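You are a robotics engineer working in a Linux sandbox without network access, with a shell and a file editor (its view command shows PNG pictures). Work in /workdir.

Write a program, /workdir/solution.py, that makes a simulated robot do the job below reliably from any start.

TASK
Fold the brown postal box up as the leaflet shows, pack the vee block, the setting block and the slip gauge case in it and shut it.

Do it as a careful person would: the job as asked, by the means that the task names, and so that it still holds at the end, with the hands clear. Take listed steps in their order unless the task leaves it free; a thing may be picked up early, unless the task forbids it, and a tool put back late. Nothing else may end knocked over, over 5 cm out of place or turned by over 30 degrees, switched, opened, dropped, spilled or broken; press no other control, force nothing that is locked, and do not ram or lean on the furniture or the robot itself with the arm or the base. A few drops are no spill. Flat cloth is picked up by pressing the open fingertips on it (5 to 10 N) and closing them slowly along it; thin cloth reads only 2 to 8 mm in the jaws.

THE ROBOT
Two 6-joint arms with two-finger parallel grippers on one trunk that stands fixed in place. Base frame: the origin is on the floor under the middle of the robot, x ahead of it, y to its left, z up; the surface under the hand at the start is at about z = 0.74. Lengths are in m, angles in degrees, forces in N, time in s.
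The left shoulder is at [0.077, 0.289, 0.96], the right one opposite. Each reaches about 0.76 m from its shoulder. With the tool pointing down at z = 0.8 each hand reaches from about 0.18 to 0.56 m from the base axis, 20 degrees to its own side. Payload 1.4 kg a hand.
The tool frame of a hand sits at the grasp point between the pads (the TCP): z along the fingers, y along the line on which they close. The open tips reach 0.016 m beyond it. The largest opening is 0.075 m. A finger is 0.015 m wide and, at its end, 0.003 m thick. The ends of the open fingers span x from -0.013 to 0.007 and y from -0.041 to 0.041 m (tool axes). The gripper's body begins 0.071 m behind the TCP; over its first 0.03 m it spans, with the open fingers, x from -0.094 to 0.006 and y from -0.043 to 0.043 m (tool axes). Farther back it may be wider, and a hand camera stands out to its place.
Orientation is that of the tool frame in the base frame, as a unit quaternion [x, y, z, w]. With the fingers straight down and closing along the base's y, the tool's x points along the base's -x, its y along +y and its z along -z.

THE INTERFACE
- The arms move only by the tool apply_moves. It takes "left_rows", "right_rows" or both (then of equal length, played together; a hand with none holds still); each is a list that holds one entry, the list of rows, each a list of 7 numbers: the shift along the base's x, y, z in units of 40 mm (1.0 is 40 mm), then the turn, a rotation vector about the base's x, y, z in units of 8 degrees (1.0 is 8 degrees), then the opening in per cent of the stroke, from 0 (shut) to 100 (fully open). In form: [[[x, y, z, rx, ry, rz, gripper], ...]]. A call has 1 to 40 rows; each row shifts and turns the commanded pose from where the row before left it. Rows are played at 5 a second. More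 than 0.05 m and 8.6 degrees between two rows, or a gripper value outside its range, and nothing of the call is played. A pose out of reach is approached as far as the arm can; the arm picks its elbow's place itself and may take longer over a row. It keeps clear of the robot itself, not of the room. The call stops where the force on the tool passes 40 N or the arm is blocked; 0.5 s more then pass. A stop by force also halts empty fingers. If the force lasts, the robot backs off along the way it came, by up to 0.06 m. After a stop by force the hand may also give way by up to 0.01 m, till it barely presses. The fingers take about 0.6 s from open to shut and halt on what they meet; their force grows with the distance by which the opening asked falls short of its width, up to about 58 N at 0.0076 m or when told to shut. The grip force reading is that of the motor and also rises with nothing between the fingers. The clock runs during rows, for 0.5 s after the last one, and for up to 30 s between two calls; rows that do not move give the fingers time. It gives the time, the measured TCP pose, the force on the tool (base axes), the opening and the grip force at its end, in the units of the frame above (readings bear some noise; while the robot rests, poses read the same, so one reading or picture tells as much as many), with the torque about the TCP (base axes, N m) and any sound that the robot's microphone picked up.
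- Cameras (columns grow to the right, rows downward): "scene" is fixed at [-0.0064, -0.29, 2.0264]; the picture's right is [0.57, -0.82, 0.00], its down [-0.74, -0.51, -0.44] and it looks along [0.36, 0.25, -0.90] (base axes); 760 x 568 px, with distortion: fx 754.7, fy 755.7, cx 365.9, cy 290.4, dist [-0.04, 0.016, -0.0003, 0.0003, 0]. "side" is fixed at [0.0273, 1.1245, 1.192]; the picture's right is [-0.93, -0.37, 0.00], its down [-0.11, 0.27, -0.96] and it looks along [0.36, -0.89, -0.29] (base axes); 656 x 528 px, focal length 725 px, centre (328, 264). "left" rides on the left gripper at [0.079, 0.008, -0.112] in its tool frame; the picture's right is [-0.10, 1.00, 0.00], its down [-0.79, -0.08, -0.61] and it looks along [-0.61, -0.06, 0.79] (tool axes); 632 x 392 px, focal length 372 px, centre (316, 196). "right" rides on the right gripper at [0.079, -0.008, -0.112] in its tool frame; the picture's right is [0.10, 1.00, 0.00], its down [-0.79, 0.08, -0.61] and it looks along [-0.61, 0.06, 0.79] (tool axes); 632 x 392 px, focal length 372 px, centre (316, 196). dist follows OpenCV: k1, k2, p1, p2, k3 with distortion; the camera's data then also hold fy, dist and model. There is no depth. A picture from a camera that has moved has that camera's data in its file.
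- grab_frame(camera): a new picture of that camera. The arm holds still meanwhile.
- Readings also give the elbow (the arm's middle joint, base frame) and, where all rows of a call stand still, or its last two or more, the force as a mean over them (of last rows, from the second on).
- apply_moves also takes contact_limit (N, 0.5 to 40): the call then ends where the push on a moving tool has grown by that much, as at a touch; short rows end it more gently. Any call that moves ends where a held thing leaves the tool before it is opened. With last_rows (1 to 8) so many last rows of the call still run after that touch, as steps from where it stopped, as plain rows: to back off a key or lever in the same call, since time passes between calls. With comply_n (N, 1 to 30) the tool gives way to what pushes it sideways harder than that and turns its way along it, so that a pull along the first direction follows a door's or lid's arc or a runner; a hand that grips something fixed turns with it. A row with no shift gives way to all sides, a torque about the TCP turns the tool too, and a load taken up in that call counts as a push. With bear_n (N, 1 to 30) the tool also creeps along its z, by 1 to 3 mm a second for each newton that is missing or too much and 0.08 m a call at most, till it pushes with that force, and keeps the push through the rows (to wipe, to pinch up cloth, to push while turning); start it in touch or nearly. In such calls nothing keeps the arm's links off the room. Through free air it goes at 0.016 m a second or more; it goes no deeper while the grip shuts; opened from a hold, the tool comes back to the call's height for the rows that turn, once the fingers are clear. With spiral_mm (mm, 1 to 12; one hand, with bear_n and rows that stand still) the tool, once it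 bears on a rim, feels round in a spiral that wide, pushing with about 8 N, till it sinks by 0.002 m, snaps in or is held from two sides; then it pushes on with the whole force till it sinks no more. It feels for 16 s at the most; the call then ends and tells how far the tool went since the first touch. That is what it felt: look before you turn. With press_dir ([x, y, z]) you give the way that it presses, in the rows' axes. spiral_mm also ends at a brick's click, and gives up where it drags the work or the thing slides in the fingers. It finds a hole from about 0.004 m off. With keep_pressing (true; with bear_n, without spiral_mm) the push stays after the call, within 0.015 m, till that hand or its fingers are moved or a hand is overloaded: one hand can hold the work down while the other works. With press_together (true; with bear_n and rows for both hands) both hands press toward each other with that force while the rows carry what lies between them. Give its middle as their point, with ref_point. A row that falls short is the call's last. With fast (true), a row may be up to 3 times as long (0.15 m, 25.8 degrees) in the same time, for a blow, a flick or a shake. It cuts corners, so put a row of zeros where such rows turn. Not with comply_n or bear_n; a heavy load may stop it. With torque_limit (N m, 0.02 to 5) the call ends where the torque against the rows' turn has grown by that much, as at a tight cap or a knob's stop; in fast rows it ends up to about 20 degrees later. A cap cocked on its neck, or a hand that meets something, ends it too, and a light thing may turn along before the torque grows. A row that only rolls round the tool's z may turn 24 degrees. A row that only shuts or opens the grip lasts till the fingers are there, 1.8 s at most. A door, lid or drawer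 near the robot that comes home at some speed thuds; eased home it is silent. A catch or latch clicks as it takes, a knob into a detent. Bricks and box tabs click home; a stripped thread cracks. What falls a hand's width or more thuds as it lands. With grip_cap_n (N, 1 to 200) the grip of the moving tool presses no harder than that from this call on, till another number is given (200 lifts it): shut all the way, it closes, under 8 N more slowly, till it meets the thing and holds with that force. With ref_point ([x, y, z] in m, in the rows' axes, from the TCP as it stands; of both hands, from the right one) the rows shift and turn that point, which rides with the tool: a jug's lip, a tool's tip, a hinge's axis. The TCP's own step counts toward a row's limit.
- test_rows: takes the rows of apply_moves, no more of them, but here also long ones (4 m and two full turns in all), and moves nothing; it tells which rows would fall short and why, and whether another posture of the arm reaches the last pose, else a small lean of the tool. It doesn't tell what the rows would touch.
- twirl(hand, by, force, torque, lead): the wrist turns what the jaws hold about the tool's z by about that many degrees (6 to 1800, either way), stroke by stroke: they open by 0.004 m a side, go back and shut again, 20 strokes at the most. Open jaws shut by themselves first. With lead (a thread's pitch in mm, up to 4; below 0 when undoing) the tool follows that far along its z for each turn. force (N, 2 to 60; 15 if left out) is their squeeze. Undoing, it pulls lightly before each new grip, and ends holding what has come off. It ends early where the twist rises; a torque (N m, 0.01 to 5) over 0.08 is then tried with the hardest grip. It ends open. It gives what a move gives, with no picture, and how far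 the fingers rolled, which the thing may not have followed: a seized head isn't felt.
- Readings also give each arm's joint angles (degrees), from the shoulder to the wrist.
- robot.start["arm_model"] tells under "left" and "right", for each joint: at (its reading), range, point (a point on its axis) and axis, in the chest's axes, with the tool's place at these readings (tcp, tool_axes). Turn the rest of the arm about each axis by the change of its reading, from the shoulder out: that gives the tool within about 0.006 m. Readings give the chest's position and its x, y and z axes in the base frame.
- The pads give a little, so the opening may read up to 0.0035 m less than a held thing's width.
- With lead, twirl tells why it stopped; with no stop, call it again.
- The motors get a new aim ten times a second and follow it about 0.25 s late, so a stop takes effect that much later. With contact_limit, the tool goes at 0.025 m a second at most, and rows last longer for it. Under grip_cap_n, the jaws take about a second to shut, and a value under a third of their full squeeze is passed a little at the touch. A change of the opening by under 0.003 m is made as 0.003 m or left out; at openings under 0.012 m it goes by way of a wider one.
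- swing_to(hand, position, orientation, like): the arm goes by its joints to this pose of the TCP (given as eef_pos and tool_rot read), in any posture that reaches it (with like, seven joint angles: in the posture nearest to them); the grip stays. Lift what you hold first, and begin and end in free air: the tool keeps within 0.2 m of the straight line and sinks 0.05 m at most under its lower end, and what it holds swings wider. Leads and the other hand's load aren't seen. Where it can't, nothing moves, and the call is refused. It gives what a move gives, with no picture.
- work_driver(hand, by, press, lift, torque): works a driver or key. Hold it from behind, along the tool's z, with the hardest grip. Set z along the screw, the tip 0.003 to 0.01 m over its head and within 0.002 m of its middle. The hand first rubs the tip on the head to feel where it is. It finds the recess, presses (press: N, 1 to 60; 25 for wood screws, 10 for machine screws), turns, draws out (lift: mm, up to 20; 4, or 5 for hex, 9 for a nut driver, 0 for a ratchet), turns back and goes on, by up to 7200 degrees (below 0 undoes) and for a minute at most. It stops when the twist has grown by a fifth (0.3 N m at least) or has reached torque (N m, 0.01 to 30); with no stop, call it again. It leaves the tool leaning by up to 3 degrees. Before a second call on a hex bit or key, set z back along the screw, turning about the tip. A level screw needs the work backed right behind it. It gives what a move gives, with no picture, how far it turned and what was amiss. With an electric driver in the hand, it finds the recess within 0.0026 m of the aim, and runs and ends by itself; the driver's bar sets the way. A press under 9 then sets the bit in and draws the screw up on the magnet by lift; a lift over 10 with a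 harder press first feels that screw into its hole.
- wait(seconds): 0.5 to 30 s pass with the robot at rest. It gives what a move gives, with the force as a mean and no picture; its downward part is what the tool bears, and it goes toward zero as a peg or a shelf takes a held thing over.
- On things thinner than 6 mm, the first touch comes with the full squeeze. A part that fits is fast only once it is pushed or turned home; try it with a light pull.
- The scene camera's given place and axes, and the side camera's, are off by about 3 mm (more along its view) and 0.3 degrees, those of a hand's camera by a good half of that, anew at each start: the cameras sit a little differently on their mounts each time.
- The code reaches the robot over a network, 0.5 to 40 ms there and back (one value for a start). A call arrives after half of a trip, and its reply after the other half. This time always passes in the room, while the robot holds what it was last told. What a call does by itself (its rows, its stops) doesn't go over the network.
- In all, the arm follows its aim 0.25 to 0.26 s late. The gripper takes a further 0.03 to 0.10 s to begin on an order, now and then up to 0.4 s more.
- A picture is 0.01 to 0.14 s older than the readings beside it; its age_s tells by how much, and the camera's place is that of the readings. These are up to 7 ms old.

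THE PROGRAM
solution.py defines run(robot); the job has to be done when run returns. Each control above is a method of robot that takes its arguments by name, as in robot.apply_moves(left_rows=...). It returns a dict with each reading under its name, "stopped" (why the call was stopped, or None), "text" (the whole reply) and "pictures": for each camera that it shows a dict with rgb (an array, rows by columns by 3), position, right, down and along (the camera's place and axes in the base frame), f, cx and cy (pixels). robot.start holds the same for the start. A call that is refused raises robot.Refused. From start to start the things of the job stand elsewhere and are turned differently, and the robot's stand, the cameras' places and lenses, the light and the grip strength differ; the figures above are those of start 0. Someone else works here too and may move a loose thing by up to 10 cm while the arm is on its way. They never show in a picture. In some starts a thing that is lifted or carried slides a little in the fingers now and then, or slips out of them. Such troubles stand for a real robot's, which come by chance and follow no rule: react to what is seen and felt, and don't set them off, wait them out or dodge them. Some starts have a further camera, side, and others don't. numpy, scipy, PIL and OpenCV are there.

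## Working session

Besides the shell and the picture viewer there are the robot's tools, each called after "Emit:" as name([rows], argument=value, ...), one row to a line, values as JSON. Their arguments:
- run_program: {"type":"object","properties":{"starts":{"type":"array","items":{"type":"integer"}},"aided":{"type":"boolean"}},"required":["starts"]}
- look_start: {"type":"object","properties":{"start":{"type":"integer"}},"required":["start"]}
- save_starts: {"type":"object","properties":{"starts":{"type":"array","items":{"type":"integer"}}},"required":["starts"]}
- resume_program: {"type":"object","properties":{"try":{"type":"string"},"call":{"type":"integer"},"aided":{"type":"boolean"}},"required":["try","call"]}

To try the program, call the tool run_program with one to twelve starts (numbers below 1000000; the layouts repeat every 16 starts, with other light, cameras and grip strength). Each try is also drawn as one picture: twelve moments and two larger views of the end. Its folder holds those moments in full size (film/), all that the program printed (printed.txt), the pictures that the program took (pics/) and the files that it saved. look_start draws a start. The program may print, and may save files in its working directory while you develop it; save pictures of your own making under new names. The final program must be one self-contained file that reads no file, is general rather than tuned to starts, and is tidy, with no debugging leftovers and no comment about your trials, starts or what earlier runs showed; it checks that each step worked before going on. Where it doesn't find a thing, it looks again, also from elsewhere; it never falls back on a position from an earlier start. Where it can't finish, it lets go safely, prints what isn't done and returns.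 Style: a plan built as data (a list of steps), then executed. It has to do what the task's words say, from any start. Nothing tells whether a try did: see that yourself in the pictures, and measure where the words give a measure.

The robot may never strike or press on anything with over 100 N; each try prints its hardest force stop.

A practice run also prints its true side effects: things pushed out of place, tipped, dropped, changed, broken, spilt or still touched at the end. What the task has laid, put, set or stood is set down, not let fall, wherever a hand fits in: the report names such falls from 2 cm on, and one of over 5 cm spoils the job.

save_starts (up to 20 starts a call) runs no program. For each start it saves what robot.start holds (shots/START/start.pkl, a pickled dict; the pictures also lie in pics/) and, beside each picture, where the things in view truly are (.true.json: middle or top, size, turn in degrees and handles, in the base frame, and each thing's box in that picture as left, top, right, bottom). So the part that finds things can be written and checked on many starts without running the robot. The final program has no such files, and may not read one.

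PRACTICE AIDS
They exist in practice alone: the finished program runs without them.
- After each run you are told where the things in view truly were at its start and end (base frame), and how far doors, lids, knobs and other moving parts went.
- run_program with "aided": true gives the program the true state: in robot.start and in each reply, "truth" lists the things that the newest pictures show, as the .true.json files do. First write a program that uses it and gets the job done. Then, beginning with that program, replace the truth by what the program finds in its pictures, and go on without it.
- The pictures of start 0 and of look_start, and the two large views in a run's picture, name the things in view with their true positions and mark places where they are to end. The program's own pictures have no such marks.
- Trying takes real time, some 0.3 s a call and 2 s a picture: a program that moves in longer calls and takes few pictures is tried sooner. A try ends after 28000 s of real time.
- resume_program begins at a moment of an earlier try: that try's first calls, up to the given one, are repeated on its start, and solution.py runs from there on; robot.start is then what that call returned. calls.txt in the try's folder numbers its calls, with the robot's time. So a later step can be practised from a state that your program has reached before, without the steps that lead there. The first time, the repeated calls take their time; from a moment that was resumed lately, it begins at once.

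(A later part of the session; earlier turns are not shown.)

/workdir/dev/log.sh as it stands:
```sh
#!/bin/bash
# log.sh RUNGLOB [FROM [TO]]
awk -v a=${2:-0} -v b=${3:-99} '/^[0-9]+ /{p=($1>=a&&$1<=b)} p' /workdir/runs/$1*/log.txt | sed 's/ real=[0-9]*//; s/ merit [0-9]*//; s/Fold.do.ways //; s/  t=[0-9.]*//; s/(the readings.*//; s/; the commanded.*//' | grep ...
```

```bash
cd /workdir && wc -l dev/*.py && cat dev/job.py
```

```text
    14 dev/brief.py
     9 dev/build.py
    28 dev/camposes.py
   187 dev/core.py
     4 dev/ed.py
    38 dev/ev.py
    28 dev/evcal.py
    30 dev/evitems.py
    10 dev/evshow.py
    14 dev/feas.py
   199 dev/finding.py
    49 dev/ident.py
    40 dev/ident2.py
   507 dev/job.py
    14 dev/maps.py
    52 dev/mock.py
   168 dev/model.py
    18 dev/mont.py
   405 dev/motion.py
   390 dev/moves.py
    24 dev/reinspect.py
    10 dev/replay.py
    63 dev/shape.py
    12 dev/showfound.py
    13 dev/showitems.py
    15 dev/showpacked.py
    11 dev/sides.py
    47 dev/state.py
    15 dev/tab.py
    11 dev/top.py
   311 dev/vision.py
   121 dev/xp.py
  2857 total
from moves import *

SPOT = np.array([0.40, 0.07])
ACROSS_LID = 0.07
HANDY = (0.52, -0.12, 0.4)
SEARCH = [(0.55, -0.2), (0.6, 0.05), (0.4, -0.3), (0.7, -0.3), (0.4, 0.1), (0.45, 0.35)]


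def cheapest(cost, places, count):
    """The indices of so many cheap places, not too near each other."""
    for _ in range(count):
        i = cost.argmin()
        yield i
        cost = cost + 4 * np.exp(-np.square(places - places[i]).sum(1) / 3)
        cost[i] = np.inf


class Packer(Body):
    """Keeps track of the box and the items, and brings them where the hands can work on them."""

    def __init__(self, robot):
        super().__init__(robot)
        self.leaflet, self.places, self.ready, self.attempts = None, {}, False, Counter()

    def pose(self):
        return self.world.x[self.world.at['box']].copy()

    def loose(self):
        return [name for name in ITEMS if self.places[name][3] == 0]

    def packed(self, name):
        """Whether an item lies in its own place in the box, clear of where the wings and the flap go."""
        corners = put(relative(frame_at(*self.places[name]), self.world.box()), ITEMS[name].corners())[:, :2]
        return block_gaps(np.array(ITEMS[name].cell), 1000 * corners).max() == 0

    def gaze(self, hand, place, roll=0, distance=0.3):
        here = relative((np.eye(3), np.zeros(3)), self.world.box())
        options = gazes(np.r_[place, TABLE_Z], distance, roll)
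        choice = self.choose([(cost, [key.within(here)]) for cost, (key,) in options], hands=[hand])
        if choice.room > 0:
            self.travel(hand, options[choice.index][1][0])
        return self.view(hand)

    def survey(self):
        """Find the table, the leaflet, the blank and the items, and learn the arms' errors from views of the blank."""
        views = [self.view('scene', self.robot.start)] if self.reply is self.robot.start else []
        for hand in sorted(HANDS, key=lambda hand: -abs(self.measured(hand).tip[1])):
            self.park(hand)
        views += [self.view(camera) for camera in ('scene', *HANDS)]
        for view in views[-2:]:
            self.world.fit_mount(view)
        self.map_room(views)
        pose = find_blank(views, self.world.table)
        if pose is None:
            raise Trouble('the blank is not in sight')
        self.world.reset(self.world.at['box'], pose, [0.008, 0.008, rad(3)])
        self.world.fit(views[-3:-2])
        for hand in HANDS:
            for roll in (-50, 50, 0):
                views.append(self.gaze(hand, self.pose()[:2], roll))
                self.world.fit(views[-1:])
            self.park(hand)
        self.map_room(views)
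        self.inspect(self.state(), self.state())
        self.locate(*ITEMS)
        self.ready = True

    def map_room(self, views):
        for view in views:
            self.world.aim(view)
        self.world.table = find_table(views)
        self.leaflet = find_leaflet(views, self.world.table)
        self.avoid(self.places)

    def avoid(self, names):
        """Keep the arms off the leaflet and these items."""
        self.blocks = {name: (*frame_at(*self.places[name]), ITEMS[name].bounds()) for name in names}
        if self.leaflet:
            self.blocks['leaflet'] = self.leaflet

    def spot_items(self, view):
        """Note where the view shows items, on the table or in the box, and tell which it shows."""
        def allowed(place):
            if self.leaflet:
                R, t, bounds = self.leaflet
                if block_gaps(bounds, (np.linspace([*place, TABLE_Z], [*place, 1], 12) - t) @ R).min() < 0.025:
                    return False
            return inside(self.world.table, place) > 0 or level(place)

        def level(place):
            return CARD * (inside(HULLS[0], relative(frame_at(*place, 0), self.world.box())[1][:2]) > 0)
        if self.leaflet:
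            view.hide(block_corners(*self.leaflet))
        found = find_items(view, allowed, level, self.places)
        self.places.update(found)
        return set(found)

    def locate(self, *names):
        self.park_both()
        seen = self.spot_items(self.view('scene'))
        for place in [self.places[name][:2] for name in names if name in self.places and name not in seen] + SEARCH:
            if seen >= set(names):
                break
            hand = 'left' if place[1] > 0.06 else 'right'
            self.park(other(hand))
            seen |= self.spot_items(self.gaze(hand, place, 30 * ((self.failures + 1) % 3 - 1)))
        self.avoid(self.places)
        self.park_both()
        if not seen >= set(names):
            raise Trouble(f'the {(set(names) - seen).pop()} is not in sight')

    def park_both(self):
        for hand in HANDS:
            self.park(hand)

    def box_view(self, camera):
        view = self.view(camera)
        for name, place in self.places.items():
            view.hide(put(frame_at(*place), 1.2 * ITEMS[name].corners()))
        if self.leaflet:
            view.hide(block_corners(*self.leaflet))
        return view

    def measure(self, before, after, lost=False):
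        self.park_both()
        views = [self.box_view(camera) for camera in CAMERAS]
        state = measure_box(views, self.world.table, before, after, lost)
        self.world.doubt(state, 0.003, np.where(state != before, 5, 1)[3:])
        if self.world.fit(views, 0.25 if lost else 0.08):
            return True
        self.world.doubt(after, 0.003, 5)
        return False

    def inspect(self, before, after):
        """Measure the box after work that was to take it from one state to another."""
        if self.measure(before, after):
            return
        angles = self.world.angles()
        if 20 < angles['back'] < 70 and len(self.loose()) == len(ITEMS):
            with suppress(Trouble):
                choice = self.choose(levels(angles))
                keys = levels(angles)[choice.index][1]
                self.travel(choice.hand, keys[0].within(self.world.box()))
                self.perform(choice.hand, keys)
            if self.measure(before, after):
                return
        if not self.measure(before, after, lost=True):
            raise Trouble('the box does not look as it should')

    def sight(self, hand, item=None):
        """Look from close by, and check that the box or the item is still where it was."""
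        if item is None:
            self.world.doubt(self.state(), 0.002, 2)
            if not self.world.fit([self.box_view(hand)], 0.12 + 0.05 * self.failures):
                raise Trouble('the box has been moved')
            return
        was, period = self.places[item], ITEMS[item].period()
        if item not in self.spot_items(self.view(hand)):
            raise Trouble(f'the {item} is gone from its place')
        now = self.places[item]
        now[2] -= period * round((now[2] - was[2]) / period)
        if math.dist(now[:2], was[:2]) > (0.035 if self.failures else 0.02) or abs(now[2] - was[2]) > rad(12):
            raise Trouble(f'the {item} has been moved')

    def work(self, ways, choice, item=None, outcome=None):
        """Hold the box if the choice asks for it, look, and do the thing; `ways` gives the options for the state as known."""
        if choice.room <= 0:
            raise Trouble('the hands have no room')
        hand, idle = choice.hand, other(choice.hand)
        if choice.hold:
            self.travel(idle, choice.hold[0].within(self.world.box()))
            self.perform(idle, choice.hold[1:])
        self.travel(hand, ways()[choice.index][1][0].within(self.world.box()))
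        self.sight(hand, item)
        self.perform(hand, ways()[choice.index][1])
        if outcome is not None:
            self.world.x[:len(outcome)] = outcome
        self.park(hand)
        self.perform(idle, choice.hold[-2::-1])
        self.park(idle)

    def let_go(self):
        """Put down what is held, and take both hands clear."""
        for hand in [hand for hand in (self.mover, other(self.mover)) if self.arms[hand].key is not LOOKOUTS[hand]]:
            with suppress(Trouble):
                if self.laden == hand and self.arms[hand].opening > 0.03:
                    here = self.measured(hand)
                    q = self.joints(hand, [here.but(shift=-depth * UP) for depth in range(0, 70, 4)])[0]
                    self.play(hand, [(angles, 0) for angles in q], contact_limit=8)
            self.laden = None
            with suppress(Trouble):
                here = self.measured(hand).but(min(1000 * self.arms[hand].opening + 14, 75), pause=3)
                self.follow(hand, [here, here.but(back=30, shift=25 * UP)])
            with suppress(Trouble):
                self.park(hand)
        self.park_both()

    def state(self, pose=None, **creases):
        angles = {**self.world.angles(), **creases}
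        return np.r_[self.pose() if pose is None else pose, rad([angles[name] for name in CREASES])]

    def strain(self, poses):
        """How badly places suit the box: by overhang, and by nearness to the chest, the items and the leaflet."""
        def at(points):
            turned = (points[:, 0] + 1j * points[:, 1]) * np.exp(1j * poses[:, 2:])
            return np.stack([turned.real + poses[:, :1], turned.imag + poses[:, 1:2], points[:, 2] + 0 * turned.real], -1)
        corners = at(np.vstack(slabs((0, 0, 0), self.world.angles())))
        base, ears = (inside(self.world.table, at(SLABS[0] * scale)[..., :2]).min(1) for scale in (1, [1.3, 1.7, 1]))
        cost = 30 * ramp(base, 0.015, -0.07) + 6 * ramp(ears, 0.025, -0.06) + 20 * ramp(block_gaps(CHEST, corners).min(1), 0.005, 0)
        placed = fold(self.world.angles())
        edges = at(np.array([put(placed[NAMES[i]], point) for i, point in zip(EDGE_PANEL[::4], EDGE_POINT[::4])]) + TABLE_Z * UP)
        for name in self.loose():
            cost += 3 * ramp(np.linalg.norm(edges[..., :2] - self.places[name][:2], axis=-1).min(1), 0.085, 0.06)
        if self.leaflet:
            R, t, bounds = self.leaflet
            gap = block_gaps(bounds, (edges - t) @ R).min(1)
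            cost += 3 * ramp(gap, 0.06, 0.025) + 30 * ramp(gap, 0.025, 0)
        return cost

    def station(self, yaws, judge, heeded=ITEMS):
        """Bring the box where `judge` finds the hands room, turned near one of these yaws. Returns the choice there."""
        for moves in range(5):
            now, angles = self.pose(), self.world.angles()
            handles = [name for name in ('side-', 'side+') if angles[name] > 40] or [
                name for name in CREASES if 'ear' in name and angles[name] > 45]
            turn = min((rad(yaw) - wrap(now[2] - rad(45)) - rad(45) for yaw in yaws), key=abs) if handles else 0
            far = abs(turn) > rad(95)
            goal = now[2] + (turn / 2 if far else turn)
            poses = np.vstack([now, list(product(SPOT[0] + np.arange(-4, 9, 2) / 100, SPOT[1] + np.arange(-14, 13, 2) / 100,
                                                 goal + rad(np.arange(-32, 33, 8) if handles else [0])))])
            scale = np.array([0.02, 0.04, rad(7)])
            cost = np.abs((poses - [*SPOT, goal]) / scale).sum(1) + np.maximum(self.strain(poses), self.strain((poses + now) / 2))
            cost[0] += 99 if far else -3 - 3 * moves
            tried = []
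            for i in cheapest(cost, poses / scale, 10):
                self.avoid(heeded if i == 0 else ())
                choice = judge(frame_at(*poses[i]))
                worth = choice.merit + (0 if i else 3 + 5 * moves)
                tried.append((worth - cost[i] / 2, i, choice))
                if far or worth >= 100:
                    break
            _, i, choice = max(tried)
            self.avoid(self.places)
            if i == 0:
                return choice
            self.move_box(poses[i], handles)
        raise Trouble('the box finds no place to be worked on')

    def move_box(self, goal, handles):
        """Slide the box to a goal, or as far towards it as a hand can."""
        def by_grip(goal):
            return slides(self.world.angles(), handles, self.pose(), goal)

        def by_touch(goal):
            return draws(1000 * relative(frame_at(*goal), self.world.box())[1])
        now = self.pose()
        self.clear(np.linspace(now, goal, 12))
        self.avoid(self.loose())
        load = {name: relative(frame_at(*place), self.world.box()) for name, place in self.places.items() if place[3]}
        for how, goal in [(by_grip, goal), (by_grip, (now + goal) / 2)] * bool(handles) + [(by_touch, np.r_[goal[:2], now[2]])] * (not load):
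            choice = self.choose(how(goal))
            if choice.room > 0:
                break
        before, after = self.state(), self.state(goal)
        self.work(partial(how, goal), choice, outcome=after)
        for name, (R, t) in load.items():
            self.places[name] = np.r_[put(self.world.box(), t)[:2], goal[2] + unspin(R)[2], CARD]
        self.avoid(self.places)
        self.inspect(before, after)

    def distances(self, sweep, points):
        """How far points on the table are from the box at any of these places."""
        placed = fold({**self.world.angles(), **ajar(0)})
        points = np.c_[points, np.full(len(points), TABLE_Z)]
        return np.min([panel_gaps(placed, (points - t) @ R) for R, t in (frame_at(*pose) for pose in sweep)], axis=0)

    def clear(self, sweep):
        """Set aside the items that the box would come near."""
        later = [(*SPOT, yaw) for yaw in rad(np.arange(-60, 31, 15))]

        def gap(name, poses):
            return self.distances(poses, block_corners(*self.blocks[name])[:, :2]).min()
        for moved in range(8):
            self.locate(*self.loose())
            near = [name for name in self.loose() if gap(name, sweep[2:]) < min(0.03 - 0.003 * moved, gap(name, sweep[:1]))]
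            if not near:
                return
            try:
                self.set_aside(min(near, key=lambda name: self.places[name][1]), sweep, later, 9)
            except Trouble:
                self.let_go()
        raise Trouble('the items stay in the way')

    def burdens(self, name, points, feet, sweep, later, need):
        """How badly places suit an item, and at what height it has to be carried to each."""
        start = self.places[name][:2]
        others = np.array([place[:2] for key, place in self.places.items() if key != name])
        between = np.linspace(start + 0 * points, points, 9)[1:]
        passing = np.linalg.norm(between[..., None, :] - others, axis=-1).min(-1)
        crossing = self.distances([self.pose()], between.reshape(-1, 2)).reshape(passing.shape).min(0)
        way, edge = np.linalg.norm(points - start, axis=1), inside(self.world.table, points)
        reach = (cdist(points, feet) + [ACROSS_LID * (foot[1] > 0) for foot in feet]).min(1)
        cost = (need * ramp(reach, 0.49, 0.78) + 99 * ramp(reach, 0.66, 0.8) + 6 * ramp(edge, 0.075, 0.04) + 99 * (edge < 0.045)
                + 45 * ramp(self.distances(sweep, points), 0.09, 0) + 12 * ramp(self.distances(later, points), 0.1, 0)
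                + 30 * ramp(passing[-1], 0.1, 0.04) + 4 * ramp(passing.min(0), 0.08, 0.05) + 10 * ramp(crossing, 0.03, 0)
                + way / 0.08 + 2 * self.failures * ramp(way, 0.06, 0))
        if self.leaflet:
            R, t, bounds = self.leaflet
            above = np.concatenate([np.insert(between, 2, TABLE_Z + height, -1) for height in (0, 0.12)])
            cost += 40 * ramp(block_gaps(bounds, (above - t) @ R).min(0), 0.1, 0.02)
        return cost, np.select([crossing < 0.03, passing.min(0) < 0.078], [48, 33], 8)

    def shifts(self, name, *wishes):
        """Better places for an item, the best first, each with the ways to carry it there, or else to push it."""
        def local(pose):
            return relative(frame_at(*pose), self.world.box())

        def by_grip(goal, rise):
            return hands_over(ITEMS[name], local(self.places[name]), local(goal), rise, (0, -18, 18))

        def by_push(turn, stroke, foot):
            return nudges(ITEMS[name], local(self.places[name]), turn, stroke, deg(bearing(place[:2] - foot) - place[2]))
        place, grid = self.places[name], GROUND[::4, 60::4].reshape(-1, 3)[:, :2]
        feet = sorted((arm.chain.foot[:2] for arm in self.arms.values()), key=partial(math.dist, place[:2] - [0, 0.1]))
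        for foot in feet:
            points = grid[np.abs(np.linalg.norm(grid - foot, axis=1) - 0.47) < 0.18]
            cost, rise = self.burdens(name, points, [foot], *wishes)
            for i in cheapest(cost, points / 0.03, 8):
                yield points[i], partial(by_grip, (*points[i], bearing(points[i] - foot)), rise[i])
        turns, strokes = np.array([(0, 0), *product(range(0, 360, 15), (35, 70, 110))]).T
        points = place[:2] + np.c_[np.cos(place[2] + rad(turns)), np.sin(place[2] + rad(turns))] * strokes[:, None] / 1000
        cost, rise = self.burdens(name, points, feet, *wishes)
        gain = (cost[0] - cost) * (1 - 0.5 * np.abs(np.sin(rad(2 * turns)))) * (rise < 40)
        for i, foot in product(np.argsort(-gain)[:np.sum(gain > 0)], feet):
            if cdist([points[i], place[:2] - 0.035 * unit(points[i] - place[:2])], [foot]).max() < 0.75:
                yield points[i], partial(by_push, turns[i], strokes[i], foot)

    def set_aside(self, name, sweep, later, need):
        """Get an item clear of the box's sweeps and of the other items, and within easy reach as far as there is need."""
        self.avoid(set(self.places) - {name})
        for goal, ways in self.shifts(name, sweep, later, need):
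            choice = self.choose(ways(), touch=())
            if choice.room >= 2:
                self.work(ways, choice, name)
                self.places[name][:2] = goal
                return
        raise Trouble(f'the {name} is out of reach')


class Survey(NamedTuple):
    what: str
    leaves: dict = {}
    relies: tuple = ()
    tries: int = 3

    def done(self, packer):
        return packer.ready

    def do(self, packer):
        packer.survey()


class Fold(NamedTuple):
    """Work on creases: how, with the box turned how, held where, the angles that it leaves, and those that it must."""
    what: str
    ways: Callable
    yaws: tuple
    pin: Callable
    leaves: dict
    needs: Callable
    lying: dict = {}
    relies: tuple = ()
    tries: int = 8

    def done(self, packer):
        return self.needs(packer.world.angles())

    def do(self, packer):
        def ways():
            return self.ways(packer.world.angles())
        holds = self.pin and self.pin()
        choice = packer.station(self.yaws, lambda frame: packer.choose(ways(), holds, frame=frame, angles=self.lying))
        before, after = packer.state(), packer.state(**self.leaves)
        packer.work(ways, choice, outcome=after)
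        packer.inspect(before, after)


class Lock(Fold):
    def done(self, packer):
        return packer.attempts[self.what] >= (1 if packer.heard.count('click') >= 2 else 4) and super().done(packer)


class Pack(NamedTuple):
    what: str
    name: str
    yaws: tuple
    leaves: dict = {}
    relies: tuple = ()
    tries: int = 14

    def done(self, packer):
        return packer.packed(self.name)

    def do(self, packer):
        def ways():
            return packs(ITEMS[self.name], relative(frame_at(*packer.places[self.name]), packer.world.box()))

        def judge(frame):
            return min(packer.choose(options, frame=frame, angles=ajar(0), touch=touch) for options, touch in (
                (shuts(packer.world.angles()), NAMES), (packs(ITEMS['slip gauge case'], relative(frame_at(*HANDY), frame)), ())))
        if len(packer.loose()) == len(ITEMS) and not packer.failures:
            packer.station(self.yaws, judge, ())
        packer.locate(self.name)
        for heeded in (ITEMS, packer.loose()):
            packer.avoid(set(heeded) - {self.name})
            choice = packer.choose(ways(), touch=() if self.name in packer.loose() else NAMES)
            if choice.room >= 3:
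                break
        else:
            return packer.set_aside(self.name, [packer.pose()], [packer.pose()], 45)
        packer.work(ways, choice, self.name)
        packer.places[self.name] = np.r_[put(packer.world.box(), ITEMS[self.name].slot())[:2], packer.pose()[2], CARD]
        packer.inspect(packer.state(), packer.state())
        packer.locate(self.name)


def side_steps(ear):
    side, (u, v) = PANELS[ear][0], np.sign(HINGES[ear][0][:2])
    ears = [name for name in CREASES if PANELS[name][0] == side]
    yaws = (-55, 125)
    return [
        Fold(f'lift the {ear}', partial(lifts, ear), yaws,
             partial(pins, u * np.r_[30, 60, 100], -v * np.r_[20, 55, 95], (97 * u, -50 * v), 20),
             {ear: 66}, lambda a: a[ear] > 45 or a[side] > 35),
        Fold(f'haul the {side} up', partial(hauls, ear), yaws, partial(pins, (0, -40 * u), (-50, 0, 50), (-40 * u, 60 * v), 22),
             {ear: -7, side: 53}, lambda a: a[side] > 35 and a[ear] < 15),
        Fold(f'fold the {side} over', partial(rakes, side, 38, 44, 145), yaws, None, {side: 72}, lambda a: a[side] > 62),
        Fold(f'crease the {side}', partial(rakes, side, 38, 58, 175), yaws, None,
             {side: 89, **dict.fromkeys(ears, -25)}, lambda a: a[side] > 84)]


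def ear_step(ear, yaw):
    u, v = np.sign(HINGES[ear][0][:2])
    return Fold(f'turn the {ear} in', partial(crimps, ear), (yaw,), partial(pins, -u * np.r_[0, 25, 50], -v * np.r_[35, 10, -15], (0, 0), 12),
                {ear: 87}, lambda a: a[ear] > 79)


PIN_BACK = partial(pins, (-20, 0, 20), (15, 30, 45), (0, 25), 16)
PIN_FRONT = partial(pins, (-30, 0, 30), (-35, -10), (0, -10), 14)
EARS = [ear_step('back ear-', -24), ear_step('back ear+', -24), ear_step('front ear-', 24), ear_step('front ear+', 24)]
FRONT = [
    Fold('bend the front up', partial(rocks, 'front', 50), (15,), None, {'front': 15}, lambda a: a['front'] > 7),
    Fold('raise the front', raises, (15,), PIN_BACK, wall(47, 3, 0), lambda a: a['front'] > 30),
    Fold('bend its top over', bends, (15,), PIN_BACK, wall(50, 54, 24), lambda a: a['top'] + a['inner'] > 52, wall(90, 90, 90)),
    Fold('roll the inner wall over', tucks, (15,), partial(pins, (-20, 0, 20), (40, 60, 88), (0, 25), 16), TRAY,
         lambda a: a['front'] > 80, TRAY, EARS)]
LID = [
    *[Fold(f'turn the {wing} in', partial(rolls, wing), (20,), PIN_FRONT, {wing: 68}, lambda a, wing=wing: a[wing] > 45, ajar(0))
      for wing in ('wing-', 'wing+')],
    Fold('turn the flap in', partial(rolls, 'flap'), (15,), None, {'flap': 70, 'back': 10, 'lid': 19}, lambda a: a['flap'] > 48, ajar(0)),
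    *[Fold(f'crease the {wing}', partial(rakes, wing, 30, 43, 175), (15,), None, {wing: 94}, lambda a, wing=wing: a[wing] > 86, ajar(0))
      for wing in ('wing-', 'wing+')]]
PLAN = [
    Survey('find the blank and the items'),
    *side_steps('back ear-'),
    *side_steps('front ear+'),
    *EARS,
    *FRONT,
    Lock('press its tabs home', presses, (15,), None, TRAY, lambda a: a['front'] > 80, relies=FRONT),
    Fold('bend the back up', partial(rocks, 'back', 60), (15,), None, {'back': 20}, lambda a: a['back'] > 7),
    Fold('raise the back and the lid', hoists, (18,), PIN_FRONT, ajar(47), lambda a: a['back'] + a['lid'] > 30),
    *LID,
    *[Pack(f'pack the {name}', name, (-14,)) for name in ITEMS],
    Fold('shut the lid', shuts, (-14,), None, {'back': 88, 'lid': 93, 'flap': 85},
         lambda a: a['back'] > 80 and a['back'] + a['lid'] > 175, ajar(0), LID),
]


def attempt(packer, step):
    troubles = Trouble, packer.robot.Refused
    packer.failures = packer.attempts[step.what]
    packer.attempts[step.what] += 1
    try:
        step.do(packer)
    except troubles as trouble:
        print(f'{step.what}: {trouble}')
        with suppress(*troubles):
            packer.let_go()
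            if packer.ready:
                packer.inspect(packer.state(), packer.state(**step.leaves))


def execute(packer, plan):
    """Do each step until it is seen to be done; before a new try, mend what it relies on. Returns the steps that are left."""
    for i, step in enumerate(plan):
        while not step.done(packer):
            if packer.attempts[step.what] >= step.tries:
                return plan[i:]
            if packer.attempts[step.what]:
                execute(packer, step.relies)
            attempt(packer, step)
    return []


def run(robot):
    for step in execute(Packer(robot), PLAN):
        print('not done:', step.what)
```

```bash
cd /workdir && dev/log.sh 143_start22 27 27 | cut -c1-240 | head -70
```

```text
27 pack the slip gauge case call=469
  shifts.by_push left slip gauge case room 22 (box) #111 (399,93,-13)
     (0,35) (643,142,137) -> (605,167,135)
27 pack the slip gauge case call=478
  shifts.by_grip left slip gauge case room 3 (box) #31 (399,93,-13)
    sight v167 corr (-1,-4,-2)
pack the slip gauge case: out of reach of the left hand
  TEXT left hand out of reach, approached as far as the arm can: row 5 (row 5: the arm would meet the robot's body; short by 0.003 m and 0.0 degrees)
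    => i168 box(-16,0,11) bk=29 w-=80 peak 12
27 pack the slip gauge case call=498
  shifts.by_push right slip gauge case room 3 (fingers) #144 (384,97,-2)
     (90,35) (264,187,56) -> (221,189,-99)
27 pack the slip gauge case call=507
  shifts.by_push left slip gauge case room 9 (chest) #143 (384,97,-2)
     (90,35) (224,192,83) -> (221,189,-99)
27 pack the slip gauge case call=516
  shifts.by_push left slip gauge case room 8 (chest) #163 (384,97,-2)
     (90,35) (224,192,82) -> (201,184,-81)
27 pack the slip gauge case call=525
pack the slip gauge case: the slip gauge case is not in sight
    => i188 box(-94,16,17) bk=37 peak 25
27 pack the slip gauge case call=549
pack the slip gauge case: the slip gauge case is not in sight
    => i202 box(-1,-4,1) peak 9 | err bk+15 fl-53
27 pack the slip gauge case call=573
pack the slip gauge case: the slip gauge case is not in sight
    => i216 box(0,0,0) peak 9 | err bk+15 fl-53
27 pack the slip gauge case call=597
  TEXT the right forearm leant on something, up to 38 N
  TEXT hardest press of base, trunk or arm so far: 31 N
pack the slip gauge case: stopped in row 8 (right hand): the arm was blocked (forearm on something outside)
  TEXT the right forearm leant on something, up to 9 N
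  TEXT hardest press of base, trunk or arm so far: 31 N
  TEXT hardest press of base, trunk or arm so far: 31 N
  TEXT hardest press of base, trunk or arm so far: 31 N
  TEXT hardest press of base, trunk or arm so far: 31 N
  TEXT hardest press of base, trunk or arm so far: 31 N
  TEXT hardest press of base, trunk or arm so far: 31 N
    => i227 box(0,0,-0) peak 8 | err bk+16 fl-53
27 pack the slip gauge case call=620
  TEXT hardest press of base, trunk or arm so far: 31 N
  TEXT hardest press of base, trunk or arm so far: 31 N
  TEXT hardest press of base, trunk or arm so far: 31 N
  TEXT hardest press of base, trunk or arm so far: 31 N
  TEXT hardest press of base, trunk or arm so far: 31 N
  TEXT hardest press of base, trunk or arm so far: 31 N
  TEXT hardest press of base, trunk or arm so far: 31 N
  TEXT hardest press of base, trunk or arm so far: 31 N
  TEXT hardest press of base, trunk or arm so far: 31 N
  TEXT hardest press of base, trunk or arm so far: 31 N
  TEXT hardest press of base, trunk or arm so far: 31 N
pack the slip gauge case: the slip gauge case is not in sight
    => i241 box(0,0,0) peak 11 | err bk+16 fl-53
27 pack the slip gauge case call=645
  TEXT hardest press of base, trunk or arm so far: 31 N
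  TEXT hardest press of base, trunk or arm so far: 31 N
  TEXT hardest press of base, trunk or arm so far: 31 N
  TEXT hardest press of base, trunk or arm so far: 31 N
  TEXT hardest press of base, trunk or arm so far: 31 N
  TEXT hardest press of base, trunk or arm so far: 31 N
  TEXT hardest press of base, trunk or arm so far: 31 N
  TEXT hardest press of base, trunk or arm so far: 31 N
  TEXT hardest press of base, trunk or arm so far: 31 N
  TEXT hardest press of base, trunk or arm so far: 31 N
pack the slip gauge case: the slip gauge case is not in sight
    => i255 box(0,0,0) peak 9 | err bk+16 fl-53
27 pack the slip gauge case call=669
  TEXT hardest press of base, trunk or arm so far: 31 N
  TEXT hardest press of base, trunk or arm so far: 31 N
  TEXT hardest press of base, trunk or arm so far: 31 N
```

```bash
cd /workdir && cat dev/motion.py
```

```text
from finding import *

LAG = rad([0.35, 1.1, 0.8, 0.7, 0.75, 0.65])
STIFFNESS = np.array([80.0, 80, 80, 10, 10, 10])
ROOMY = 16


class Key(NamedTuple):
    """A pose on a hand's way: the point between the fingertips, the tool's axes, and how to get there."""
    tip: np.ndarray
    R: np.ndarray
    opening: float
    push: np.ndarray = np.zeros(3)
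    twist: np.ndarray = np.zeros(3)
    pace: float = 1.0
    pause: int = 0
    note: str = ''
    squeeze: float = 30.0

    def within(self, frame):
        R, t = frame
        return self._replace(tip=R @ self.tip + t, R=R @ self.R, push=R @ self.push, twist=R @ self.twist)

    def but(self, opening=None, back=0.0, shift=(0, 0, 0), **changes):
        """A plain key near this one; lengths in mm."""
        return Key(self.tip + (np.array(shift) - back * self.R[:, 2]) / 1000, self.R,
                   self.opening if opening is None else opening / 1000, **{'squeeze': self.squeeze, **changes})


# Where each hand waits, with its camera on the middle of the table.
LOOKOUTS = {'left': Key(np.array([0.31, 0.39, 0.96]), Rz(-72) @ Ry(-15) @ DOWN, STROKE),
            'right': Key(np.array([0.29, -0.30, 0.96]), Rz(66) @ Ry(-24) @ DOWN, STROKE)}


def columns(keys, *fields):
    return [np.array([getattr(key, field) for key in keys]) for field in fields]


class Arm:
    def __init__(self, name, start):
        self.name = name
        self.chain = Chain(start['arm_model'][name], np.array(start['chest position']))
        self.read(start)
        self.forget()

    def read(self, reply):
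        coarse = rad(np.array(reply[self.name + '_joint angles'])[self.chain.used])
        J = self.chain.jacobian(coarse)[:3]
        miss = np.array(reply[self.name + '_eef_pos']) - self.chain.forward(coarse)[0]
        self.q = coarse + J.T @ np.linalg.solve(J @ J.T + 0.01 * np.eye(3), miss)
        self.opening = reply[self.name + '_gripper_width']

    def forget(self):
        """Take the measured pose for the commanded one."""
        self.goal, self.command, self.grip = self.q, self.chain.forward(self.q)[:2], self.opening
        self.lag, self.key, self.unsure = np.zeros(6), None, True

    def astray(self):
        """Whether, in free air, the robot's command may differ from the one reckoned here."""
        (p, R), (wanted_p, wanted_R) = self.chain.forward(self.q)[:2], self.chain.forward(self.goal)[:2]
        return self.unsure or math.dist(p, wanted_p) > 0.01 or np.linalg.norm(unspin(R @ wanted_R.T)) > rad(3)

    def friction(self, q):
        p, R, points, axes = self.chain.forward(q)
        masses = np.vstack([points[2:], p + R @ [-0.04, 0, -0.09]]) - points[1]
        load = [12.5, 7.25, 2.25, 4, 6] @ np.cross(masses, UP) @ axes[1]
        return LAG * [1, 0.55 + abs(load) / 14, 1, 1, 1, 1]

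    def row(self, q, opening, longest):
        """The row that brings the joints to q in spite of their friction."""
        self.lag = np.clip(self.lag + (q - self.goal) / rad(0.2), -1, 1) if (q != self.goal).any() else self.lag
        p, R = self.chain.forward(np.clip(q + self.lag * self.friction(q), *(self.chain.limits + [0.02, -0.02]).T))[:2]
        shift, turn = p - self.command[0], deg(unspin(R @ self.command[1].T))
        shift *= min(1, longest * 0.049 / (np.linalg.norm(shift) + 1e-12))
        turn *= min(1, longest * 8.5 / (np.linalg.norm(turn) + 1e-12))
        self.goal, self.grip = q, opening
        self.command = (self.command[0] + shift, spin(rad(turn)) @ self.command[1])
        return [*(shift / 0.04).tolist(), *(turn / 8).tolist(), float(np.clip(opening / STROKE * 100, 0, 100))]


class Body:
    """Moves the arms to true poses, allowing for the errors of their readings and the softness of their joints."""

    def __init__(self, robot):
        self.robot = robot
        self.arms = {hand: Arm(hand, robot.start) for hand in HANDS}
        self.world = World({hand: arm.chain for hand, arm in self.arms.items()})
        self.casts, self.blocks = {}, {}
        self.reply, self.laden, self.heard, self.offset = robot.start, None, '', np.zeros(3)
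        self.mover, self.failures = HANDS[0], 0

    def take(self, reply):
        self.reply = reply
        self.heard += ' '.join(re.findall(r'heard:.*', reply['text']))
        for arm in self.arms.values():
            arm.read(reply)

    def view(self, camera, reply=None):
        reply, arm = reply or self.robot.grab_frame(camera=camera), self.arms.get(camera)
        view = View(camera, reply['pictures'][camera], arm and arm.q, self.casts.get(camera))
        self.casts[camera] = view.cast
        self.world.aim(view)
        view.hide(block_corners(np.eye(3), 0, CHEST))
        for hand in HANDS:
            for solid in arm_solids(self.balls(hand), 0.002 if hand == camera else 0.012):
                view.hide(solid)
        return view

    def key_at(self, hand, q):
        p, R = self.world.arm(hand, q)[:2]
        return Key(p + TIP * R[:, 2], R, self.arms[hand].grip)

    def measured(self, hand):
        return self.key_at(hand, self.arms[hand].q)

    def wanted(self, hand):
        return self.arms[hand].key or self.key_at(hand, self.arms[hand].goal)

    def readings(self, hand, tip, R):
        """The joint readings at true poses, and how far each lies beyond the arm's length."""
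        turn, shift = self.world.foot(hand)
        true, over = self.arms[hand].chain.inverse((tip - TIP * R[..., 2] - shift) @ turn, turn.T @ R)
        q = true
        for _ in range(3):
            q = true - self.world.joint_error(hand, q)
        return q, over

    def solve(self, hand, tip, R, push=None, twist=None):
        """Joint angles to ask for, and by how many degrees or mm they keep within the arm's range."""
        chain = self.arms[hand].chain
        asked, over = self.readings(hand, tip, R)
        if push is not None:
            points, axes = self.world.arm(hand, asked)[2:]
            moments = np.cross(tip[..., None, :] - points, push[..., None, :]) + twist[..., None, :]
            asked = asked + (moments * axes).sum(-1) / STIFFNESS
        margin = deg(np.minimum(asked - chain.limits[:, 0], chain.limits[:, 1] - asked)) - [0, 0, 18, 0, 0, 0]
        return asked, np.minimum(margin.min(-1) - 2, -over * np.where(over > 0, 200, 1000))

    def joints(self, hand, keys):
        return self.solve(hand, *columns(keys, 'tip', 'R', 'push', 'twist'))

    def balls(self, hand, q=None, opening=None):
        arm = self.arms[hand]
        q, opening = (arm.q, arm.opening) if q is None else (q, opening)
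        return arm_balls(arm.chain, self.world.arm(hand, q), opening)

    def told_balls(self, hand, q, opening):
        """The arm as the robot's own guard against collisions sees it."""
        chain = self.arms[hand].chain
        return arm_balls(chain, chain.forward(q), opening)

    def claim(self, hand):
        """The room that an arm takes now."""
        return np.stack([self.balls(hand), self.told_balls(hand, self.arms[hand].goal, self.arms[hand].grip)])

    def gaps(self, hand, asked, opening, partner=None, centres=None, box=None, touch=None):
        """Room to spare, in mm, for each row of joint angles. The fingers may meet the panels in `touch`."""
        told = self.told_balls(hand, asked, opening)
        centres = self.balls(hand, asked, opening) if centres is None else centres
        column = self.arms[hand].chain.foot + [[0, 0, 0.8], [0, 0, 1.0]]
        (Rb, tb), placed = box or (self.world.box(), fold(self.world.angles()))
        far = BALL_DEPTH > (0 if touch is None else 0.05)
        apart, radii = centres[:, far], RADII[far]
        gaps = {'table': apart[..., 2] - radii - TABLE_Z + 0.002,
                'box': panel_gaps(placed, (apart - tb) @ Rb) - radii + 0.004,
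                'chest': np.minimum(block_gaps(CHEST, told) - 0.021, block_gaps(CHEST, centres) - 0.005) - RADII,
                'shoulder': (block_gaps(column, told) - RADII)[:, :HAND_COUNT] - 0.075,
                'upper arm': np.linalg.norm(told[:, HAND_COUNT - 1, None] - told[:, -2:], axis=-1) - 0.085}
        if touch is not None:
            near = ~far & (BALL_DEPTH > 0.005)
            others = [name for name in NAMES if name not in touch]
            gaps['fingers'] = 3 * (panel_gaps(placed, (centres[:, near] - tb) @ Rb, others) - RADII[near])
            low = centres[..., 2] < TABLE_Z + 0.008
            gaps['edge'] = np.where(low, inside(self.world.table, centres[..., :2]) - 0.004, 1)
        for name, (R, t, bounds) in self.blocks.items():
            gap = block_gaps(bounds, (centres - t) @ R) - RADII
            gaps[name] = gap - 0.012 if name == 'leaflet' else 2 * gap
        if partner is not None:
            gaps['other arm'] = arm_gaps(centres, told, partner)[:, None]
        return {name: 1000 * gap.min(-1) for name, gap in gaps.items()}

    def play(self, hand, way, **options):
        """Play rows of (joint angles, opening)."""
        arm, idle, self.mover = self.arms[hand], self.arms[other(hand)], hand
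        while way:
            rows = [arm.row(*step, 3 if 'fast' in options else 1) for step in way[:40]]
            self.take(self.robot.apply_moves(**{hand + '_rows': [rows]}, **options))
            stopped, held = self.reply['stopped'] or '', idle.key
            if stopped:
                arm.forget()
                idle.forget()
                if self.laden or 'left the tool' not in stopped:
                    raise Trouble(stopped)
                if held:
                    self.follow(idle.name, [held])
            elif 'out of reach' in self.reply['text']:
                arm.forget()
                raise Trouble(f'the {hand} hand fell short')
            row = re.search(r'row (\d+)', stopped)
            way = way[max(1, int(row[1])) if row else 40:]

    def follow(self, hand, keys):
        """Go through keys on straight lines."""
        rows = [self.wanted(hand)]
        for b in keys:
            a = rows[-1]
            turn = unspin(b.R @ a.R.T)
            count = math.ceil(max(math.dist(a.tip, b.tip) / 0.012, deg(np.linalg.norm(turn)) / 5.5,
                                  math.dist(a.push, b.push) / 3, 0.01) / b.pace)
            rows += [Key(a.tip + s * (b.tip - a.tip), spin(s * turn) @ a.R, *(x + s * (y - x) for x, y in zip(a[2:5], b[2:5])))
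                     for s in np.arange(1, count) / count] + [b] * (1 + b.pause)
        q, margin = self.joints(hand, rows[1:])
        if margin.min() < -2:
            raise Trouble(f'out of reach of the {hand} hand')
        self.play(hand, [(angles, key.opening) for angles, key in zip(q, rows[1:])], grip_cap_n=keys[-1].squeeze)
        self.arms[hand].key = keys[-1]

    def settle(self, hand):
        """Nudge the joints that friction holds off their goals."""
        arm = self.arms[hand]
        for _ in range(2):
            if np.linalg.norm(self.measured(hand).tip - self.key_at(hand, arm.goal).tip) < 0.0015:
                break
            miss = arm.goal - arm.q
            grow = np.where(miss * arm.lag > 0, np.minimum(np.abs(miss) / arm.friction(arm.q), 1), 0)
            arm.lag = np.where(np.abs(miss) > rad(0.12), np.sign(miss) * (1 + grow), 0)
            self.play(hand, [(arm.goal, arm.grip)] * 2)

    def trim(self, hand):
        """Make up for the sag under a load."""
        goal, shift = self.wanted(hand), np.zeros(3)
        for _ in range(3):
            miss = goal.tip - self.offset - self.measured(hand).tip
            if np.linalg.norm(miss) < 0.003:
                break
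            shift += 0.8 * miss
            self.follow(hand, [goal._replace(tip=goal.tip + shift, pause=1)])
        self.offset = self.offset + shift

    def feel(self, hand):
        """Take over where the edge that a finger pushes on has turned out to be."""
        way = unit(self.wanted(hand).push * [1, 1, 0])
        self.offset = way * np.clip((self.measured(hand).tip - self.wanted(hand).tip) @ way, -0.008, 0.008)

    def borne(self, hand):
        if self.measured(hand).tip[2] < self.wanted(hand).tip[2] - 0.011:
            raise Trouble('the fingers missed the wall')

    def pinched(self, hand):
        if not 0.0007 < self.arms[hand].opening < 0.012:
            raise Trouble('the fingers did not close on the card')

    def doubled(self, hand):
        if self.arms[hand].opening > 0.027:
            raise Trouble('the inner wall did not come down')

    def gripped(self, hand):
        if not 0.034 < self.arms[hand].opening < 0.049:
            raise Trouble('the fingers did not close on the item')
        self.laden = hand

    def set_down(self, hand):
        self.gripped(hand)
        self.laden = None

    def perform(self, hand, keys):
        """Go through keys given in the box's frame, and at each note do what it names."""
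        part, self.offset = [], np.zeros(3)
        for key, after in zip(keys, [*keys[1:], None]):
            R, t = self.world.box()
            part.append(key.within((R, t + self.offset)))
            if key.note or after is None or after.squeeze != key.squeeze:
                self.follow(hand, part)
                part = []
            if key.note:
                getattr(self, key.note)(hand)

    def route(self, hand, key):
        """Joint angles at the corners of a free way to the key."""
        arm, partner = self.arms[hand], self.claim(other(hand))
        here, box = self.key_at(hand, arm.goal), (self.world.box(), fold(self.world.angles()))
        opening = max(arm.grip, key.opening)

        def room(q, opening=opening):
            return np.min(list(self.gaps(hand, q, opening, partner, box=box).values()), axis=0)

        side = 1 if hand == 'left' else -1
        vias = [k.but(back=back, shift=shift) for k in (here, key)
                for back, shift in ((40, (0, 0, 20)), (0, (0, 0, 70)), (0, (-30, 0, 150)), (0, (0, 90 * side, 60)))]
        q, margin = self.joints(hand, [key, *vias, LOOKOUTS[hand]])
        if margin[0] < -1:
            raise Trouble(f'out of reach of the {hand} hand')
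        nodes = np.vstack([arm.goal, q[margin >= -1]])
        chance = np.random.default_rng(0)
        pairs = chance.integers(len(nodes), size=(40, 2))
        nodes = np.vstack([nodes, np.clip(nodes[pairs].mean(1) + chance.normal(0, 0.3, (40, 6)),
                                          *(arm.chain.limits + [0.1, -0.1]).T)])
        ends = room(nodes)
        keep = (ends > ROOMY) | (np.arange(len(nodes)) < 2)
        nodes, ends = nodes[keep], np.minimum(ends[keep] - 2, ROOMY)
        lengths = cdist(nodes, nodes, 'seuclidean', V=[0.3, 0.3, 0.3, 1, 1, 2]) + 0.3
        while True:
            total, before = dijkstra(lengths, indices=1, return_predecessors=True)
            if np.isinf(total[0]):
                raise Trouble(f'no free way for the {hand} hand')
            chain = [0]
            while chain[-1] != 1:
                chain.append(before[chain[-1]])
            for a, b in zip(chain, chain[1:]):
                s = np.linspace(0, 1, 5 + int(lengths[a, b] * 9))
                need = np.minimum(np.minimum(ends[a] + 25 * s, ends[b] + 25 * (1 - s)), ROOMY)
                if (room(nodes[a] + s[:, None] * (nodes[b] - nodes[a])) < need).any():
                    lengths[a, b] = lengths[b, a] = 0
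                    break
            else:
                return nodes[chain]

    def travel(self, hand, key):
        """Go to a key through free air."""
        arm, corners, rows = self.arms[hand], self.route(hand, key), []
        self.world.slacken(hand, key is LOOKOUTS[hand])
        for a, b in zip(corners, corners[1:]):
            p, R = arm.chain.forward(np.linspace(a, b, 11))[:2]
            turns = deg(np.linalg.norm(unspin(R[1:] @ R[:-1].transpose(0, 2, 1)), axis=1))
            count = math.ceil(10 * max(np.linalg.norm(np.diff(p, axis=0), axis=1).max() / 0.05, turns.max() / 13)) + 1
            rows += [a + s * (b - a) for s in np.minimum((np.arange(count) + 0.5) / (count - 1 + 1e-9), 1)]
        self.play(hand, [(q, key.opening) for q in rows + rows[-1:]], fast=True)
        if arm.astray():
            with suppress(self.robot.Refused):
                self.take(self.robot.swing_to(hand=hand, position=arm.command[0].tolist(), like=self.reply[hand + '_joint angles'],
                                              orientation=Rotation.from_matrix(arm.command[1]).as_quat().tolist()))
                arm.unsure = False
        arm.key = key

    def park(self, hand):
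        if self.arms[hand].key is not LOOKOUTS[hand]:
            self.travel(hand, LOOKOUTS[hand])

    def rate(self, hand, options, box, touch, partner=None):
        """The room, in mm or degrees, that a hand has in each way of doing a thing, and the room that it takes."""
        (Rb, tb), count = box[0], len(options)
        tip, R, opening, push, twist = (np.array([[key[i] for key in keys] for _, keys in options]) for i in range(5))
        tip, R = tip @ Rb.T + tb, Rb @ R
        asked, margin = self.solve(hand, tip, R, push @ Rb.T, twist @ Rb.T)
        room = np.where(np.abs(np.diff(asked[..., 5], axis=1)).max(1, initial=0) < 2.6, margin.min(1), -90)
        claims, self.why = [None] * count, ['joints'] * count
        for i, q in zip(np.flatnonzero(room > 0), self.readings(hand, tip[room > 0], R[room > 0])[0]):
            centres = self.balls(hand, q, opening[i])
            gaps = {'joints': room[i], **self.gaps(hand, asked[i], opening[i], partner, centres, box, touch)}
            self.why[i] = min(gaps, key=lambda name: gaps[name].min())
            room[i] = gaps[self.why[i]].min()
            claims[i] = np.concatenate([centres, self.told_balls(hand, asked[i], opening[i])])
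        return room, claims

    def choose(self, options, holds=None, hands=HANDS, frame=None, angles=None, touch=NAMES):
        """The best of several (cost, keys in the box's frame) ways to do one thing, and to hold the box meanwhile."""
        box = (frame or self.world.box(), fold({**self.world.angles(), **(angles or {})}))
        best, chance = Choice(-np.inf, -np.inf, None, None, []), np.random.default_rng(self.failures)
        for hand in hands:
            idle = other(hand)
            costs = [cost for cost, _ in options] + min(self.failures, 2) * chance.uniform(0, 4, len(options))
            q = self.joints(idle, [LOOKOUTS[idle]])[0][0]
            waiting = None if holds else np.stack([self.balls(idle, q, STROKE), self.told_balls(idle, q, STROKE)])
            room, claims = self.rate(hand, options, box, touch, waiting)
            worth, why = merit(room, costs), self.why
            order = np.argsort(-worth)
            if not holds or worth.max() <= 0:
                best = max(best, Choice(worth.max(), room[order[0]], hand, order[0], [], why[order[0]]))
                continue
            own, taken = self.rate(idle, holds, box, ())
            free = np.flatnonzero(own > 0)
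            held = np.array([[half[-1] for half in np.split(taken[k], 2)] for k in free])
            for i in order[:40 * bool(len(free))]:
                if worth[i] <= max(best.merit, 0):
                    break
                left = np.minimum(np.minimum(own[free], room[i]), 1000 * arm_gaps(held[:, 0], held[:, 1], claims[i]))
                both = merit(left, [costs[i] + holds[k][0] for k in free])
                k = both.argmax()
                if both[k] > best.merit:
                    best = Choice(both[k], left[k], hand, i, holds[free[k]][1], f'{why[i]} {room[i]:.0f}')
        return best


class Choice(NamedTuple):
    merit: float
    room: float
    hand: str
    index: int
    hold: list
    why: str = ''


def arm_gaps(centres, told, partner):
    """The room between rows of one arm's postures and all that the other claims, truly and to the robot's guard."""
    gaps = []
    for mine, theirs, spare in zip((centres, told), np.split(partner, 2), (0.008, 0.018)):
        between = cdist(mine[:, COARSE].reshape(-1, 3), theirs[:, COARSE].reshape(-1, 3))
        between = (between - np.tile(RADII[COARSE], len(theirs))).min(1).reshape(len(mine), -1)
        gaps.append((between - RADII[COARSE]).min(1) - spare)
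    return np.minimum(*gaps)


def merit(room, cost):
    """Above zero where there is room at all."""
    return np.where(room > 0, 100 + np.minimum(room, ROOMY) - cost, room)
```

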